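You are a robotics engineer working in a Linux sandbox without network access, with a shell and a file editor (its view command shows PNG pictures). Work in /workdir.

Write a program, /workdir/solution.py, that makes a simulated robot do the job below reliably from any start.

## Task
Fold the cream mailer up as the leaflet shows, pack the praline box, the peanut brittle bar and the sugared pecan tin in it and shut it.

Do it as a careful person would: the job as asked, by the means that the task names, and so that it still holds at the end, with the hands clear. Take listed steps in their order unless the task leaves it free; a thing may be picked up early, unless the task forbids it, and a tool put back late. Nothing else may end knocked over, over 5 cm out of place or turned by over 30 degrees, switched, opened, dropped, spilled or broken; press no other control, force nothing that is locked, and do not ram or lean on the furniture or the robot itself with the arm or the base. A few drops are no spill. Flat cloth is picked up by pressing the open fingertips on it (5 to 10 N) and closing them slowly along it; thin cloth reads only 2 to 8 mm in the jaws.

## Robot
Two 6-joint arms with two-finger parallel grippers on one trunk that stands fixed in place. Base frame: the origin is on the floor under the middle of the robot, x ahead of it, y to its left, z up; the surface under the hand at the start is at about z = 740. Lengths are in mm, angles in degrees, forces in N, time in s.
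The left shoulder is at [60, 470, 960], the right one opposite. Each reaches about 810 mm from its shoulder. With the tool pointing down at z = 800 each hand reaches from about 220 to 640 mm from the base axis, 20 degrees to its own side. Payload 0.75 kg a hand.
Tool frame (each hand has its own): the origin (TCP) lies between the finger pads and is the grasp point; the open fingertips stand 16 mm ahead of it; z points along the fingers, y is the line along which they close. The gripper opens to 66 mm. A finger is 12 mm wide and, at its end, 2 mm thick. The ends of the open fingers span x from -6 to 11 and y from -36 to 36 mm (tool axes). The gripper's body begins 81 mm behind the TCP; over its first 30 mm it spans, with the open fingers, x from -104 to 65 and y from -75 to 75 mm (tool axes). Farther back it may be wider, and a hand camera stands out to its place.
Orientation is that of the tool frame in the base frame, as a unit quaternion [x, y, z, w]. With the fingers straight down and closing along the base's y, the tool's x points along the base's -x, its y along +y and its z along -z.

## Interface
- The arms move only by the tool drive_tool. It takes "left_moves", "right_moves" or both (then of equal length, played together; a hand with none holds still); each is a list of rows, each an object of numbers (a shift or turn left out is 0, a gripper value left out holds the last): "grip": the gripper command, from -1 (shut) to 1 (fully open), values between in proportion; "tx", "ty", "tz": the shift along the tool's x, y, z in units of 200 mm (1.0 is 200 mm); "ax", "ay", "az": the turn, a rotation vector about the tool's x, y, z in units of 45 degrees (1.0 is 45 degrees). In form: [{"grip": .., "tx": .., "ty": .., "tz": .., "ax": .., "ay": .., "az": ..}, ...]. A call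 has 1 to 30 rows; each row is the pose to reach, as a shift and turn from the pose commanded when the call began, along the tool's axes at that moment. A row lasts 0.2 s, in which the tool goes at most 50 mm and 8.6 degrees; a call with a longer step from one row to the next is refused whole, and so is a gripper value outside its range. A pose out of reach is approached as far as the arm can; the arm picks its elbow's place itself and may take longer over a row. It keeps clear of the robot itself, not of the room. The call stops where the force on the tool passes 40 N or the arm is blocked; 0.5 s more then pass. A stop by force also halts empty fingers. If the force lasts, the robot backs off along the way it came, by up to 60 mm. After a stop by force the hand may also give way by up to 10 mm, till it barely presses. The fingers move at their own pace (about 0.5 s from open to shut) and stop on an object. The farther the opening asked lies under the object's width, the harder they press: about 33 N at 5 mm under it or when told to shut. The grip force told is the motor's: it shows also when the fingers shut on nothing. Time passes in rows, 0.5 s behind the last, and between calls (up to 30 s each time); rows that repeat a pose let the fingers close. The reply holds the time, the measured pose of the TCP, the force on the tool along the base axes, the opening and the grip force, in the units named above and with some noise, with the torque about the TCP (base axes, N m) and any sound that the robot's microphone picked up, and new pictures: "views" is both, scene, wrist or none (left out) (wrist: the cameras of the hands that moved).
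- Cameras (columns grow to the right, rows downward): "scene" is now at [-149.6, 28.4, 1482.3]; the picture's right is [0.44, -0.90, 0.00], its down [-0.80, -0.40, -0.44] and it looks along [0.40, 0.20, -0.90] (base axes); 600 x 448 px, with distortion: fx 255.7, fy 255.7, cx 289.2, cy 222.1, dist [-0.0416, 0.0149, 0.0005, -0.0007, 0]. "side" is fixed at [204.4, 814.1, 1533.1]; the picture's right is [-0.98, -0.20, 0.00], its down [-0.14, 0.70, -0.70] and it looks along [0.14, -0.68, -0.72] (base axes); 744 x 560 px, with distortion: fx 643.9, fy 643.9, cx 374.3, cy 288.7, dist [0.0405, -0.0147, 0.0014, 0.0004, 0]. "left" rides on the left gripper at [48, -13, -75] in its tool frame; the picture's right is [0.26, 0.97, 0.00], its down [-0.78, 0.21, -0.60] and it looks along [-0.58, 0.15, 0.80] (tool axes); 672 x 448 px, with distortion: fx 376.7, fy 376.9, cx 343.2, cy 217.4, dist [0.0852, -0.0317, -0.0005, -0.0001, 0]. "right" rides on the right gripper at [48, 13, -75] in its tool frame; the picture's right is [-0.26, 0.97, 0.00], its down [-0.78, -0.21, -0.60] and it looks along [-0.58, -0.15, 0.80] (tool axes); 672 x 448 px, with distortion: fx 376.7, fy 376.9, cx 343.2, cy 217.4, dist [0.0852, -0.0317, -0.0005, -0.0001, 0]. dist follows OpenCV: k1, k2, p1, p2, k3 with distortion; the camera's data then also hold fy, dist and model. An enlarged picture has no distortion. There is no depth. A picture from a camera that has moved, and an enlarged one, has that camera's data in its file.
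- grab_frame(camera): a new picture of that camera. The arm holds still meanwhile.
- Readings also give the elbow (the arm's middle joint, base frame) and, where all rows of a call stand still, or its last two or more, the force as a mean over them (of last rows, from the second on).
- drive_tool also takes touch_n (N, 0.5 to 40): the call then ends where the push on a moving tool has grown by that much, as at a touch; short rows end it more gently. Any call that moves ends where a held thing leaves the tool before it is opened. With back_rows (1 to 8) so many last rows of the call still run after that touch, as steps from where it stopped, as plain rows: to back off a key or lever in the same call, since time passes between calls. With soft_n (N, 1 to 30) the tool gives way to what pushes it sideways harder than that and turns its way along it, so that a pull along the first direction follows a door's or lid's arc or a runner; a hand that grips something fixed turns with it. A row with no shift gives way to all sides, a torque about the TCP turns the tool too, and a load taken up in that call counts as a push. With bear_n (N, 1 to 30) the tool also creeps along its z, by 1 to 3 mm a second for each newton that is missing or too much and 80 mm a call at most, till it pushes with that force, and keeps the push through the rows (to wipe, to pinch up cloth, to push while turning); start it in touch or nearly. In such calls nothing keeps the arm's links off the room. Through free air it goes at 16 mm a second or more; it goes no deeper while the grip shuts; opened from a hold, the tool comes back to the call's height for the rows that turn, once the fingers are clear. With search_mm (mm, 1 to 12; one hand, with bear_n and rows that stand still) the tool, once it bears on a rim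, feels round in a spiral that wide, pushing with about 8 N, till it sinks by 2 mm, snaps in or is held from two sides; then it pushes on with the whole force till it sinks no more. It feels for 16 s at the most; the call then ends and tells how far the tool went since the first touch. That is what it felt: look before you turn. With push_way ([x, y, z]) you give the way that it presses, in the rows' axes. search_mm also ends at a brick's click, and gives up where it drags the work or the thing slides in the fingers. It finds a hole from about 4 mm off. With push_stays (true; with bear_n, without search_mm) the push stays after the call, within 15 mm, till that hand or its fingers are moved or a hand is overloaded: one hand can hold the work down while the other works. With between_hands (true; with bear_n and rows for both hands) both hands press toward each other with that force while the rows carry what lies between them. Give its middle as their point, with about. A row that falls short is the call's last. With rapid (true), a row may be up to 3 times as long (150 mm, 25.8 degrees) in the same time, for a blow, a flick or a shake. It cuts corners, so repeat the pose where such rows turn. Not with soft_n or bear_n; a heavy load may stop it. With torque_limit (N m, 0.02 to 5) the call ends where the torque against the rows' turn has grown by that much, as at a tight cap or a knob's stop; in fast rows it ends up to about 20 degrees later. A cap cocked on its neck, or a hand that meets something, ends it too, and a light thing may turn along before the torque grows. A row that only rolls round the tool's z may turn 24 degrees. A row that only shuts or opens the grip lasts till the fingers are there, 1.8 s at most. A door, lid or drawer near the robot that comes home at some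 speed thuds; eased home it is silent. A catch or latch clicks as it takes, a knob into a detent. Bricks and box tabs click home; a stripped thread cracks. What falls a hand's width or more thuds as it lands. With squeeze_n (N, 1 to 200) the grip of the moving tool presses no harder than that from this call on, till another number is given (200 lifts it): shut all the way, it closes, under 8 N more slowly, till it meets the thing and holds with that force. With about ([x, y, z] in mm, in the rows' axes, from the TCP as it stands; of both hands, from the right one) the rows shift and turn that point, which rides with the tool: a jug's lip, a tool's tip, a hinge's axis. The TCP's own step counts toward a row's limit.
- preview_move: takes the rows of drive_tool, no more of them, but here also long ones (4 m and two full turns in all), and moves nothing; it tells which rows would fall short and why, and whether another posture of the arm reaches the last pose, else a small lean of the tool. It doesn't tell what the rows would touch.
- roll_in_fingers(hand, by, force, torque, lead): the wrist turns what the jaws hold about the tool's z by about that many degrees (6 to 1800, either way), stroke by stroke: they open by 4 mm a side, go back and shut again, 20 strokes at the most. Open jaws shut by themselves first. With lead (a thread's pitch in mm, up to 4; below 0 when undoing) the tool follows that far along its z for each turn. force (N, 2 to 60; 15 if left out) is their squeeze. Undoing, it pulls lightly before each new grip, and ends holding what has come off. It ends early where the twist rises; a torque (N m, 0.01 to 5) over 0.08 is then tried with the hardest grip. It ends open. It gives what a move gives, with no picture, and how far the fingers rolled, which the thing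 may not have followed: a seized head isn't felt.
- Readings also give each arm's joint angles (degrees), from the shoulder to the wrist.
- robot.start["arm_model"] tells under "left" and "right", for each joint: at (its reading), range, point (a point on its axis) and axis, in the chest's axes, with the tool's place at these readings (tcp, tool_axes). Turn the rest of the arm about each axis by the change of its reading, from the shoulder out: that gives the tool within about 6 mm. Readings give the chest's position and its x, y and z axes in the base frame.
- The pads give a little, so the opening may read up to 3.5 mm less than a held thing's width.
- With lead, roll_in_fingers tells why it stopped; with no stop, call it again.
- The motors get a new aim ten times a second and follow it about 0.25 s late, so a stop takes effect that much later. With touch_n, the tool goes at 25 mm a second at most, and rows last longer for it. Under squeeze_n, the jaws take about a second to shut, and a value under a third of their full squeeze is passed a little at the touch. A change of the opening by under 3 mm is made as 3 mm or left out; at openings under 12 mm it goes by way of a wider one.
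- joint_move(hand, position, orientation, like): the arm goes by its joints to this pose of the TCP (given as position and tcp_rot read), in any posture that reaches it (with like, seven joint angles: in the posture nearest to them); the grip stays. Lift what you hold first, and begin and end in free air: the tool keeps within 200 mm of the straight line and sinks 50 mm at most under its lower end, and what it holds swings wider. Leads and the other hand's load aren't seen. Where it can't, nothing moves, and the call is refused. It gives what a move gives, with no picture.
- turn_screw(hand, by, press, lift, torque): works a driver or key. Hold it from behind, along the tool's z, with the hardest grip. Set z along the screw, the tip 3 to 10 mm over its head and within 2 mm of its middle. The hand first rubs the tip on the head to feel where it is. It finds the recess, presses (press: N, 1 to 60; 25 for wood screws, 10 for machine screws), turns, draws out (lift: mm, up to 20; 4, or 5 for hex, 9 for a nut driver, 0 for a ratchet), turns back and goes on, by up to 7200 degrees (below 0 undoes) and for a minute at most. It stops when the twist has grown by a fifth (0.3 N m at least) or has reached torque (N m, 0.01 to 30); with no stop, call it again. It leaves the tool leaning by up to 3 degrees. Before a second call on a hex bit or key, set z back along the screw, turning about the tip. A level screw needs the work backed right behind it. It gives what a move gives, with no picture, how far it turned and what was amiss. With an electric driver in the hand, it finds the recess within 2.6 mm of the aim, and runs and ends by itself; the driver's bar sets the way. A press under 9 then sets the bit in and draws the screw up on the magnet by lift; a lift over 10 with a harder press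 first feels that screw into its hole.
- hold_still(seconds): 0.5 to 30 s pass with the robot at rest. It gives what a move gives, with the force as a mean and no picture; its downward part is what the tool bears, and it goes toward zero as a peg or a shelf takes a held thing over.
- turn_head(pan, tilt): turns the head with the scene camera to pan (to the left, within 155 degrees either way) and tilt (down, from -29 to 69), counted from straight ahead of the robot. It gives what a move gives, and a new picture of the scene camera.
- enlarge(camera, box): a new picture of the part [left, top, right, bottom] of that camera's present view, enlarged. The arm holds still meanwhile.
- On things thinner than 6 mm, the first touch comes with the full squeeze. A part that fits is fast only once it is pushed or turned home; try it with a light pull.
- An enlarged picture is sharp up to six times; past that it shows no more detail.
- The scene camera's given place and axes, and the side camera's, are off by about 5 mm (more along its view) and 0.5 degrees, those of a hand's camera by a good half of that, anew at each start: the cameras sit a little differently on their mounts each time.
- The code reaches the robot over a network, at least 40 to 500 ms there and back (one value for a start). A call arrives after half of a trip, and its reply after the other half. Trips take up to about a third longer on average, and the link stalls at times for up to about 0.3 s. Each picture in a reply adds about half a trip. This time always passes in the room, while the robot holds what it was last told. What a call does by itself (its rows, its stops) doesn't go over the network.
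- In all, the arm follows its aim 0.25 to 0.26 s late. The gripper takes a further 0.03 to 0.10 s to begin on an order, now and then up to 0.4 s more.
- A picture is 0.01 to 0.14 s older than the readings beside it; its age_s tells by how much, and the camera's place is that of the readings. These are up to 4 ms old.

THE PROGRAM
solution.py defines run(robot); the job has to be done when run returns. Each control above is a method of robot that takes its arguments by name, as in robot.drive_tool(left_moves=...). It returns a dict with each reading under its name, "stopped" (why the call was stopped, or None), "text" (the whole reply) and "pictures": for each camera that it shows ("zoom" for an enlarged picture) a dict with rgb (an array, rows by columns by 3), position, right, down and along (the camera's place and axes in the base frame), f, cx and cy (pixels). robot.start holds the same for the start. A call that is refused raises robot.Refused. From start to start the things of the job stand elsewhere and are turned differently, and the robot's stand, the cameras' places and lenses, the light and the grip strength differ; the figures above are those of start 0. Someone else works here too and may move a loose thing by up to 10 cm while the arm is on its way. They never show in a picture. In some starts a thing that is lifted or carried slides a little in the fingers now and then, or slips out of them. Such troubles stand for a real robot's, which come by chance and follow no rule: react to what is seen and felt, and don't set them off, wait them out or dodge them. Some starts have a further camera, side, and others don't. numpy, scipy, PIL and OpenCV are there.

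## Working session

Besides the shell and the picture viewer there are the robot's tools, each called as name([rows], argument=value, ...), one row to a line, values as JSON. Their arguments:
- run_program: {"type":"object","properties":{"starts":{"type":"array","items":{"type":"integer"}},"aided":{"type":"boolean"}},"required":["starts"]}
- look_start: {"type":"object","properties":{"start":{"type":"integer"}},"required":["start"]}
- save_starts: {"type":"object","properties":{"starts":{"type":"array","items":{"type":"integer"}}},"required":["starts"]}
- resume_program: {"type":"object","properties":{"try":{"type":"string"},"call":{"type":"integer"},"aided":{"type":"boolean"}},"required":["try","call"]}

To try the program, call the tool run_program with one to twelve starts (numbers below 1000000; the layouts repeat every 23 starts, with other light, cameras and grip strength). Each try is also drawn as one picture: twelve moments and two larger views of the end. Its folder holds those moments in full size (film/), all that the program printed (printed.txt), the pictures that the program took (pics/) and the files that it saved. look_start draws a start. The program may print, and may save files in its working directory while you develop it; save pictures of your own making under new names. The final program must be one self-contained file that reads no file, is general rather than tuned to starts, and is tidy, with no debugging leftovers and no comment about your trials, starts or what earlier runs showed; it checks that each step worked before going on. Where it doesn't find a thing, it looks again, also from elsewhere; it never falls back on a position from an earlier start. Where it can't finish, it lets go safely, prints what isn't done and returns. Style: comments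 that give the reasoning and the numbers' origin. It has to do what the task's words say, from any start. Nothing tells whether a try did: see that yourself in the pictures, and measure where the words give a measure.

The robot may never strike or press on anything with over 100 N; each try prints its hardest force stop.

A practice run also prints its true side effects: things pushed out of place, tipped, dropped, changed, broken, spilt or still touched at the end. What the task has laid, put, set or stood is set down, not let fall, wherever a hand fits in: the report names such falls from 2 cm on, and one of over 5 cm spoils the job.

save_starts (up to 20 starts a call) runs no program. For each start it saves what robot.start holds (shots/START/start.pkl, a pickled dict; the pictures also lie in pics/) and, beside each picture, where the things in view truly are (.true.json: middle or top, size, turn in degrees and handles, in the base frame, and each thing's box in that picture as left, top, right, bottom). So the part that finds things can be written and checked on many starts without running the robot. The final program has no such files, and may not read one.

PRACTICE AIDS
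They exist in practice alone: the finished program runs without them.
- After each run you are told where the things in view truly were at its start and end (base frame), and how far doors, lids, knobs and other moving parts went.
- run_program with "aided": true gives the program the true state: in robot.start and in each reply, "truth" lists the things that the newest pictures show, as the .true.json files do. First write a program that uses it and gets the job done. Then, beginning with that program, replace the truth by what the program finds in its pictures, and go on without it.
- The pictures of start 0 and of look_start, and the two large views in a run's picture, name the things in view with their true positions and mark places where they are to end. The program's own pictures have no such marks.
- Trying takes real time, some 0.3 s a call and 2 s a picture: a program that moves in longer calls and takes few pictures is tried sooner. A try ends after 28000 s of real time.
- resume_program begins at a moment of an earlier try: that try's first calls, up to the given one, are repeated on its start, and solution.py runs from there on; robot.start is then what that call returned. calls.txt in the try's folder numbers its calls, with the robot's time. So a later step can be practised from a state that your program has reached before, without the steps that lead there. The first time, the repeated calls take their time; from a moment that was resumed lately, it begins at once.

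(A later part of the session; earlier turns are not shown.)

View /workdir/tmp/a.png

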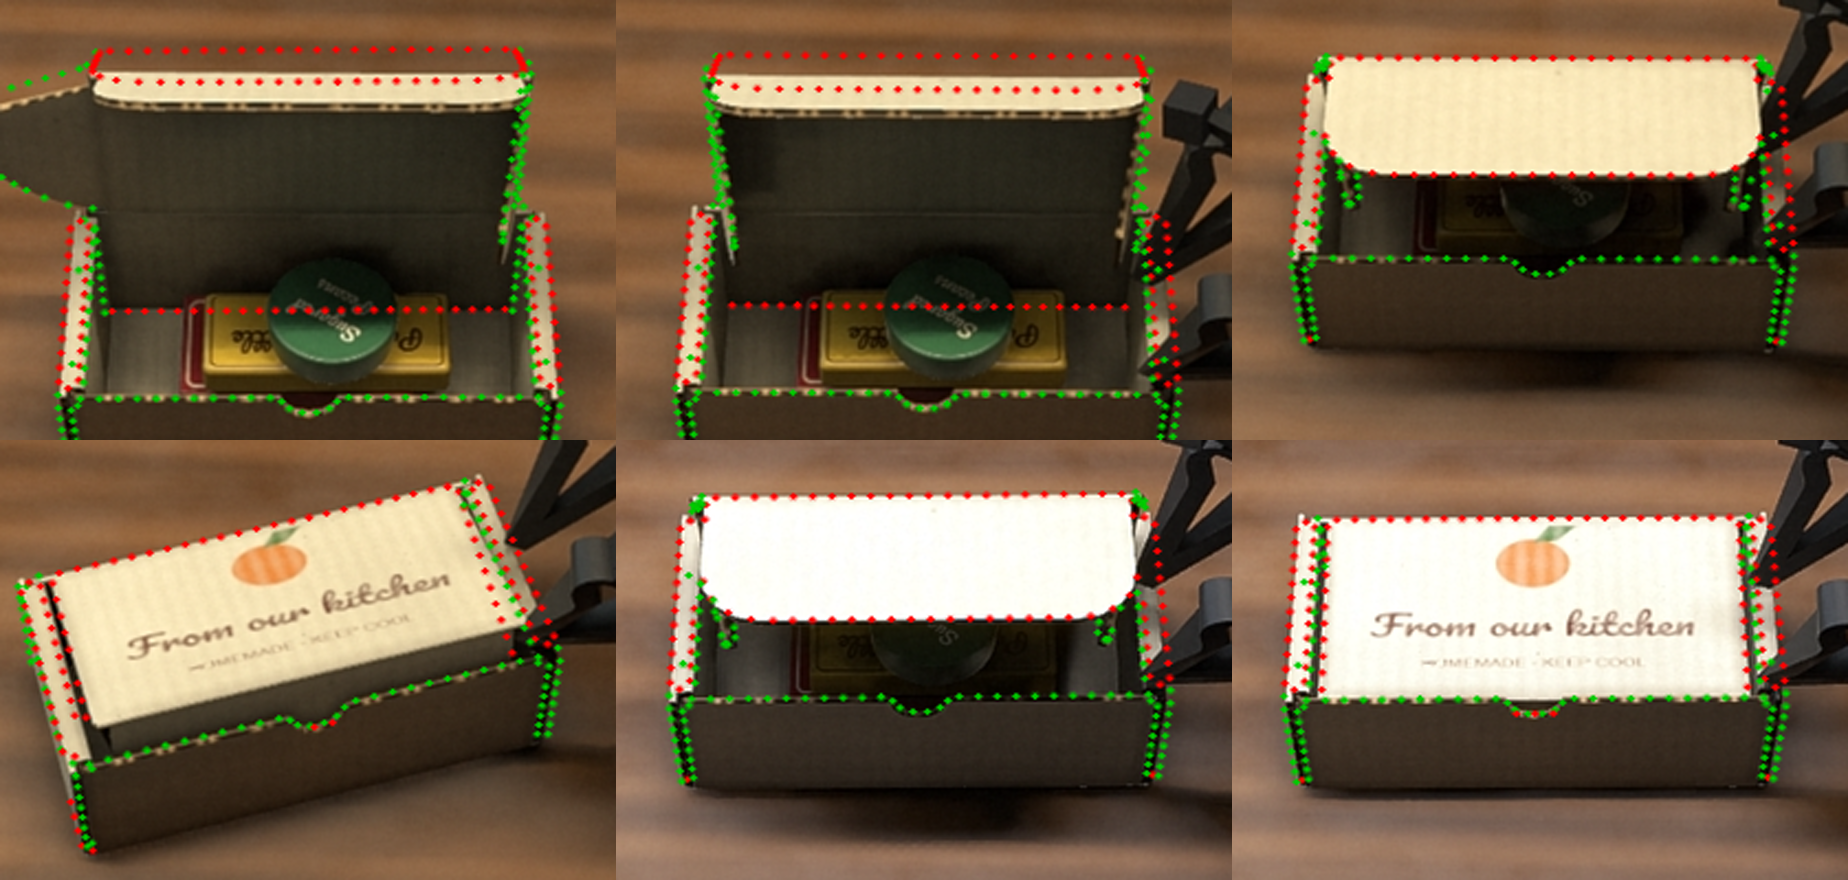

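```bash
cd /workdir; for r in 13 8; do echo START $r; awk '/== .*(lock the|lean the|tuck flap|the lid)/{p=1;print;next} /^==/{if($0!~/again/)p=0} p' runs/061_start$r/log.txt | cut -c1-170; done
```

```text
START 13
== #343 t514 lock the right side
  #350 roll_side R 85,-18,26 e-7,-0,5 w17 | rT=90 ri=22 rfe=89 ro=85 rbe=87 ri=87 ro=89 rT=81
  #354 roll_side R 88,-16,27 e4,2,1 w8 | STOP stopped in row 2 (right hand): the held thing left the tool; ri=105 rT=75 rbe=90
  #356 roll_side R 90,-19,27 e2,-3,-0 w9 | mailer[373 -3  2 -90  0]
  #358 roll_side R 91,-19,27 e2,-3,-0 w9 |
  #360 roll_side R 91,-19,27 e2,-3,-0 w8 |
  #362 roll_side R 91,-19,29 e0,-0,2 w8 |
  #364 roll_side R 89,-17,36 e-1,2,9 w40 |
  #366 leave R 227,-15,116 e-3,2,6 w40 | ri=103
== #417 t627 lock the left side
  #424 roll_side L -87,-18,26 e4,-0,5 w15 | li=24 lT=88 lfe=89 lo=84 lbe=87 li=98 lo=89 lT=74 lbe=89
  #426 roll_side L -90,-19,27 e-3,-1,1 w8 | li=111 lT=69
  #428 roll_side L -90,-19,26 e-0,-0,-1 w8 | mailer[375 -4  1 -90  0]
  #430 roll_side L -90,-19,26 e-1,-0,-1 w8 |
  #432 roll_side L -91,-19,26 e-1,-0,-1 w8 | li=107 lT=73
  #434 roll_side L -91,-20,25 e-0,-1,-0 w8 |
  #436 roll_side L -91,-20,26 e-0,-0,0 w40 | li=105
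== #440 t660 lean the lid back
  #442 release R 45,-46,36 e-1,0,0 w30 |
  #451 feel_down L -84,-16,69 e1,-1,4 w44 | heard: click lT=80 li=99
  #453 press L -86,-15,68 e-2,0,-0 w44 |
  #459 lean_back R 11,61,189 e1,-0,-1 w0 | b=62
== #549 t799 fold the tuck flap
  #555 feel_down L -84,-15,68 e1,-0,3 w44 |
  #557 press L -86,-15,68 e-1,0,-0 w44 |
  #563 crease_tuck R 41,127,155 e-1,-0,1 w2 |
  #565 crease_tuck R 40,16,143 e-2,-4,-2 w2 | K=97 D=3
  #568 crease_tuck R 101,15,168 e-0,-0,-1 w30 | K=55
  #570 leave R 230,16,169 e0,1,-1 w30 | b=88
== #638 t940 crease the lid
  #643 crease_lid L 17,-8,99 e-3,6,3 w0 | D=57 b=91
  #644 hold_  D=59
  #646 crease_lid L 21,18,128 e1,-0,2 w0 | D=33
== #650 t963 shut the lid
  #655 tuck_in L -1,-15,130 e-1,0,0 w58 |
  #657 tuck_in L -0,-19,107 e-0,-0,-4 w52 | K=81 D=43
  #659 tuck_in L 0,-11,102 e0,2,1 w36 | K=115 D=46
  #661 tuck_in L -0,-20,83 e-0,2,2 w36 | D=62
  #663 tuck_in L -2,-34,80 e-2,5,1 w66 | K=108 D=58
  #665 tuck_in L -3,-44,64 e-3,3,-0 w66 | D=92 K=88
  #668 tuck_in L -1,-45,110 e-1,2,-1 w66 |
END t1006 real 1725
START 8
== #321 t470 lock the right side
  #328 roll_side R 87,-17,25 e-4,1,4 w16 | ri=16 rT=92 rfe=89 ro=87 rbe=88 ri=92 ro=89 rT=78
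  #330 roll_side R 90,-18,26 e4,-0,1 w8 | ri=110 rT=70
  #332 roll_side R 91,-18,25 e1,0,-0 w8 |
  #334 roll_side R 91,-18,25 e1,0,-1 w9 | ri=107 rT=74
  #336 roll_side R 91,-18,24 e1,-0,-1 w8 | ri=102 rT=78
  #338 roll_side R 91,-19,24 e-0,-1,-0 w8 |
  #340 roll_side R 91,-18,25 e0,-0,0 w40 |
== #395 t579 lock the left side
  #402 roll_side L -87,-18,25 e4,-0,5 w14 | li=24 lT=88 lfe=89 lo=84 lbe=87 li=99 lo=89 lT=74 lbe=89
  #404 roll_side L -90,-18,27 e-3,-0,2 w8 | mailer[387 -1  2 -90  0] li=110 lT=70
  #406 roll_side L -91,-19,26 e-1,-1,-1 w8 |
  #408 roll_side L -91,-19,26 e-1,-1,-1 w8 |
  #410 roll_side L -91,-19,25 e-1,-1,-2 w8 | li=106 lT=75
  #412 roll_side L -91,-19,25 e-0,-0,-0 w8 |
  #414 roll_side L -92,-19,26 e-1,0,0 w40 | li=103
== #418 t611 lean the lid back
  #420 release R 44,-45,36 e-0,-0,-1 w30 |
  #429 feel_down L -83,-16,69 e2,-1,4 w43 | heard: click lT=80 li=99
  #431 press L -85,-16,69 e-2,0,-0 w43 | lT=83 li=96
  #433 joint  lT=87 li=92
  #435 enter R 11,30,190 e1,1,1 w0 | lT=90 li=90
  #437 lean_back R 10,60,187 e-0,-1,-2 w0 | b=62
  #439 leave R 230,59,187 e-0,-1,-2 w0 | lT=92 li=87
== #522 t735 fold the tuck flap
  #528 feel_down L -85,-16,68 e0,-1,3 w44 |
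  #530 press L -87,-16,68 e-2,-0,-0 w44 | mailer[387  3  3 -89  1] bar[395 -3 29 91  1] tin[394 -5 45 58  1]
  #531 enlar  box[400  9 13 91  1]
  #536 crease_tuck R 41,129,153 e-1,-1,0 w2 |
  #538 crease_tuck R 42,19,144 e-0,-1,-2 w2 | K=90 D=19
  #539 hold_  mailer[385  4  4 -89  1] box[398 10 13 91  1] lT=90 li=89
  #541 crease_tuck R 101,15,168 e-0,0,-1 w30 | mailer[385  4  2 -89  0] box[398  9 11 90  0] bar[393 -3 27 91  0] tin[392 -5 43 58  0] K=51 D=8
  #543 leave R 229,14,170 e-1,-1,1 w30 | b=79
== #611 t872 crease the lid
  #616 crease_lid L 17,-9,98 e-3,4,1 w0 | rW=110 D=59 b=91
  #619 crease_lid L 20,19,128 e0,0,1 w0 | rW=102 D=33
== #623 t894 shut the lid
  #628 tuck_in L -0,-14,131 e-0,-0,-1 w59 |
  #630 tuck_in L 0,-20,108 e0,-1,-3 w52 | K=78 D=44
  #632 tuck_in L 1,-12,103 e1,1,1 w36 | K=112 D=47
  #634 tuck_in L 1,-22,84 e1,0,2 w36 | rW=109 D=63
  #636 tuck_in L -2,-34,81 e-2,6,1 w66 | K=108 D=58
  #638 tuck_in L 1,-35,85 e1,12,21 w65 | K=106 rW=118 D=66
  #641 tuck_in L -1,-43,113 e-1,5,2 w66 | rW=121
== again shut the lid
  #650 tuck_in L -0,-13,116 e-0,-1,-1 w44 |
  #652 tuck_in L -4,-16,109 e-4,2,-2 w52 |
  #654 tuck_in L -5,-2,102 e-5,11,-0 w36 |
  #656 tuck_in L -6,-6,102 e-6,16,20 w35 | rW=127 D=70
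  #658 tuck_in L -7,-16,95 e-7,24,15 w65 | mailer[364  9  2 -80  0] box[376 17 11 100  0] bar[373  4 27 101  0] tin[373  1 43 67  0] D=76 rW=135 K=101
  #660 tuck_in L -6,-24,83 e-6,23,18 w65 | mailer[352 11  2 -73  0] box[363 20 11 106  0] bar[362  7 27 107  0] tin[363  4 43 74  0]
  #663 tuck_in L -1,-44,112 e-1,3,1 w66 |
== again shut the lid
END t966 real 1709
```

```bash
cd /workdir; grep -n "heard" runs/061_start*/log.txt | cut -c1-170; for r in 13 8; do awk '/== .*(wing)/{p=1;print;next} /^==/{if($0!~/again/)p=0} p' runs/061_start$r/log.txt | cut -c1-150; done; cat dry.py
```

```text
runs/061_start13/log.txt:125:  #451 feel_down L -84,-16,69 e1,-1,4 w44 | heard: click lT=80 li=99
runs/061_start13/log.txt:175:  #608 feel_down R 84,-15,68 e-1,-0,3 w44 | heard: click rT=80 ri=100
runs/061_start8/log.txt:120:  #429 feel_down L -83,-16,69 e2,-1,4 w43 | heard: click lT=80 li=99
runs/061_start8/log.txt:176:  #581 feel_down R 84,-16,68 e-1,-1,3 w44 | heard: click ri=99
== #572 t835 crease the right wing
  #577 crease_wing R 103,48,107 e1,1,2 w2 |
  #579 crease_wing R 91,29,108 e-2,-1,3 w2 | rW=57
  #581 crease_wing R 123,24,147 e-1,0,-0 w24 | rW=27 D=1
== #585 t853 fold the right wing
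  #590 fold_wing R 45,45,112 e2,0,0 w8 | rW=172 D=-2 rT=77
  #592 fold_wing R 44,45,112 e1,1,0 w8 |
  #595 fold_wing R 114,40,111 e-1,-0,-1 w66 | rW=102
== #599 t880 crease the left wing
  #608 feel_down R 84,-15,68 e-1,-0,3 w44 | heard: click rT=80 ri=100
  #610 press R 87,-15,68 e2,0,-0 w44 |
  #616 crease_wing L -102,47,106 e0,1,1 w2 |
  #618 crease_wing L -91,29,108 e1,-1,2 w2 | lW=58
  #620 crease_wing L -123,23,147 e1,-1,-1 w24 | lW=27
== #624 t913 fold the left wing
  #629 fold_wing L -44,43,111 e-1,-0,-0 w8 | lW=172
  #631 fold_wing L -44,43,111 e-1,0,-0 w7 |
  #634 fold_wing L -115,38,110 e0,-1,-2 w66 | lW=102
== #545 t770 crease the right wing
  #550 crease_wing R 101,59,104 e-1,-0,0 w2 |
  #552 crease_wing R 92,41,106 e-1,-1,0 w2 | rW=57
  #554 crease_wing R 124,36,146 e-0,-1,-1 w24 | rW=26
== #558 t788 fold the right wing
  #563 fold_wing R 47,60,111 e4,3,1 w8 | rW=172 D=5
  #565 fold_wing R 46,60,111 e3,3,0 w7 |
  #568 fold_wing R 115,53,110 e-1,-0,-0 w66 | rW=102
== #572 t814 crease the left wing
  #574 leave L -230,-17,121 e0,-1,1 w44 | b=88
  #581 feel_down R 84,-16,68 e-1,-1,3 w44 | heard: click ri=99
  #583 press R 85,-15,68 e1,0,-1 w44 | rT=87 ri=92
  #585 joint  rT=92 ri=88
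  #589 crease_wing L -99,44,106 e3,2,1 w2 | rT=95 ri=84
  #591 crease_wing L -91,24,106 e2,-1,2 w2 | lW=57
  #593 crease_wing L -123,14,144 e1,-0,-1 w24 | lW=27
== #597 t846 fold the left wing
  #602 fold_wing L -45,40,111 e-2,1,-0 w8 | lW=172
  #604 fold_wing L -45,40,111 e-2,1,-0 w7 |
  #607 fold_wing L -116,35,110 e-0,1,-1 w66 | lW=102
"""kinematic dry run of the folding steps: reach, stand and hand-hand gaps for several work places"""
import sys,pickle,os,itertools; sys.path.insert(0,'/workdir/tmp'); os.chdir('/workdir/tmp')
exec(open('/workdir/tmp/v.py').read())
def short(n): return ''.join(w[0] for w in n.replace('wing','W').replace('top','T').replace('tuck','K').replace('lid','D').split())
exec(open('/workdir/src/chk.py').read())
np.set_printoptions(precision=0,suppress=True,linewidth=200)
class R0:
    start=pickle.load(open('/workdir/shots/4/start.pkl','rb')); Refused=KeyError
class Dry(Job):
    def where(s,h): return s.arm[h].aim
    def call(s,*a,**k): pass
    def look(s,e=None): s.box=s.box.folded(e or {})
    def begin(s):
        for h in HANDS: s.park(h)
    def place(s): pass
    def check_pinch(s,*a): pass
    def check_load(s): pass
    def feel_down(s,*hs):
        for h in hs: s.move(h,Way(s.arm[h].aim[0]-8*Z))
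    def take(s,name):
        c,yaw={'p':([400,-330,740],30),'e':([350,330,740],100),'u':([450,300,740],0)}['p' if 'pral' in name else 'e' if 'pean' in name else 'u']; c=np.array(c,float)
        h='left' if c[1]>0 else 'right'; p,R=s.grasp(h,name,c,yaw); s.jump(h,p+30*Z,R); s.carried=(h,name,R.T@(c-p))
    def note(s,k,v): s.w[k]=min(s.w.get(k,999),v)
    def jump(s,h,p,R,like=None):
        a=s.arm[h]; a.q=a.joints(np.array(p,float),R,like,True); a.sent=a.command(a.q,0*a.q,0*Z); s.note('jump',joint_room(a.q)+3); joint_room(a.q)<0 and print('jump',h,p,a.q); s.note('stand',s.stand_gap(*a.sent)-4)
    def move_both(s,ways,**k):
        for h,w in ways.items():
            a=s.arm[h]; rows=a.plan(w)
            for r in rows:
                s.note('room',joint_room(np.r_[r[0][:5],0])); s.note('stand',s.stand_gap(*r[4])-4); s.note('leaflet',s.leaflet_gap(HAND_BODY@r[4][1].T+r[4][0]))
            if OTHERS and not s.parked(OTHER[h]):
                o=s.arm[OTHER[h]]; tree=cKDTree(np.vstack(list(hand_parts(o.width).values()))@o.aim[1].T+o.aim[0])
                names=[k for k,v in hand_parts(o.width).items() for _ in v]
                for r in rows[::3]:
                    for k,v in hand_parts(r[3]).items():
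                        d,i=tree.query(v@r[4][1].T+r[4][0])
                        if d.min()-4<s.w.get('other',999): s.why=(k,names[i[d.argmin()]],s.box.local(r[4][0]))
                        s.note('other',d.min()-4)
            a.q,a.lead,a.push,a.width,a.sent=rows[-1]
    def attempt(s,what,step,arguments,done):
        s.w={}
        try: step(*arguments)
        except Trouble as t: print('   ',what,t); s.holder=(None,None); [s.park(h) for h in HANDS]; s.box=s.box.folded(GOOD[what]); return
        GOOD.setdefault(what,s.box.angles); bad={k:round(v) for k,v in s.w.items() if v<{'room':1.5,'jump':3,'stand':7,'other':12,'leaflet':0}[k]}
        if bad: print('   ',what,bad,s.why if 'other' in bad else '')
GOOD={}; OTHERS=len(sys.argv)<2
import collections; GOOD=collections.defaultdict(dict)
for cx,cy,yaw,foot,z in eval(sys.argv[1]) if len(sys.argv)>1 else [(373,0,-90,627,0)]:
    print(cx,cy,yaw,z); g=Dry(R0); g.box=Mailer([cx,cy,740],rot_z(yaw)); g.table=np.array([[180,-700],[900,-700],[900,700],[180,700.]]); g.leaflet=np.array([[foot,-170],[900,-170],[900,170],[foot,170.]])
    for h in HANDS: g.arm[h].zero=z*np.array([0,1,0,3,0,5.])
    for st in g.steps(): g.attempt(*st)
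```

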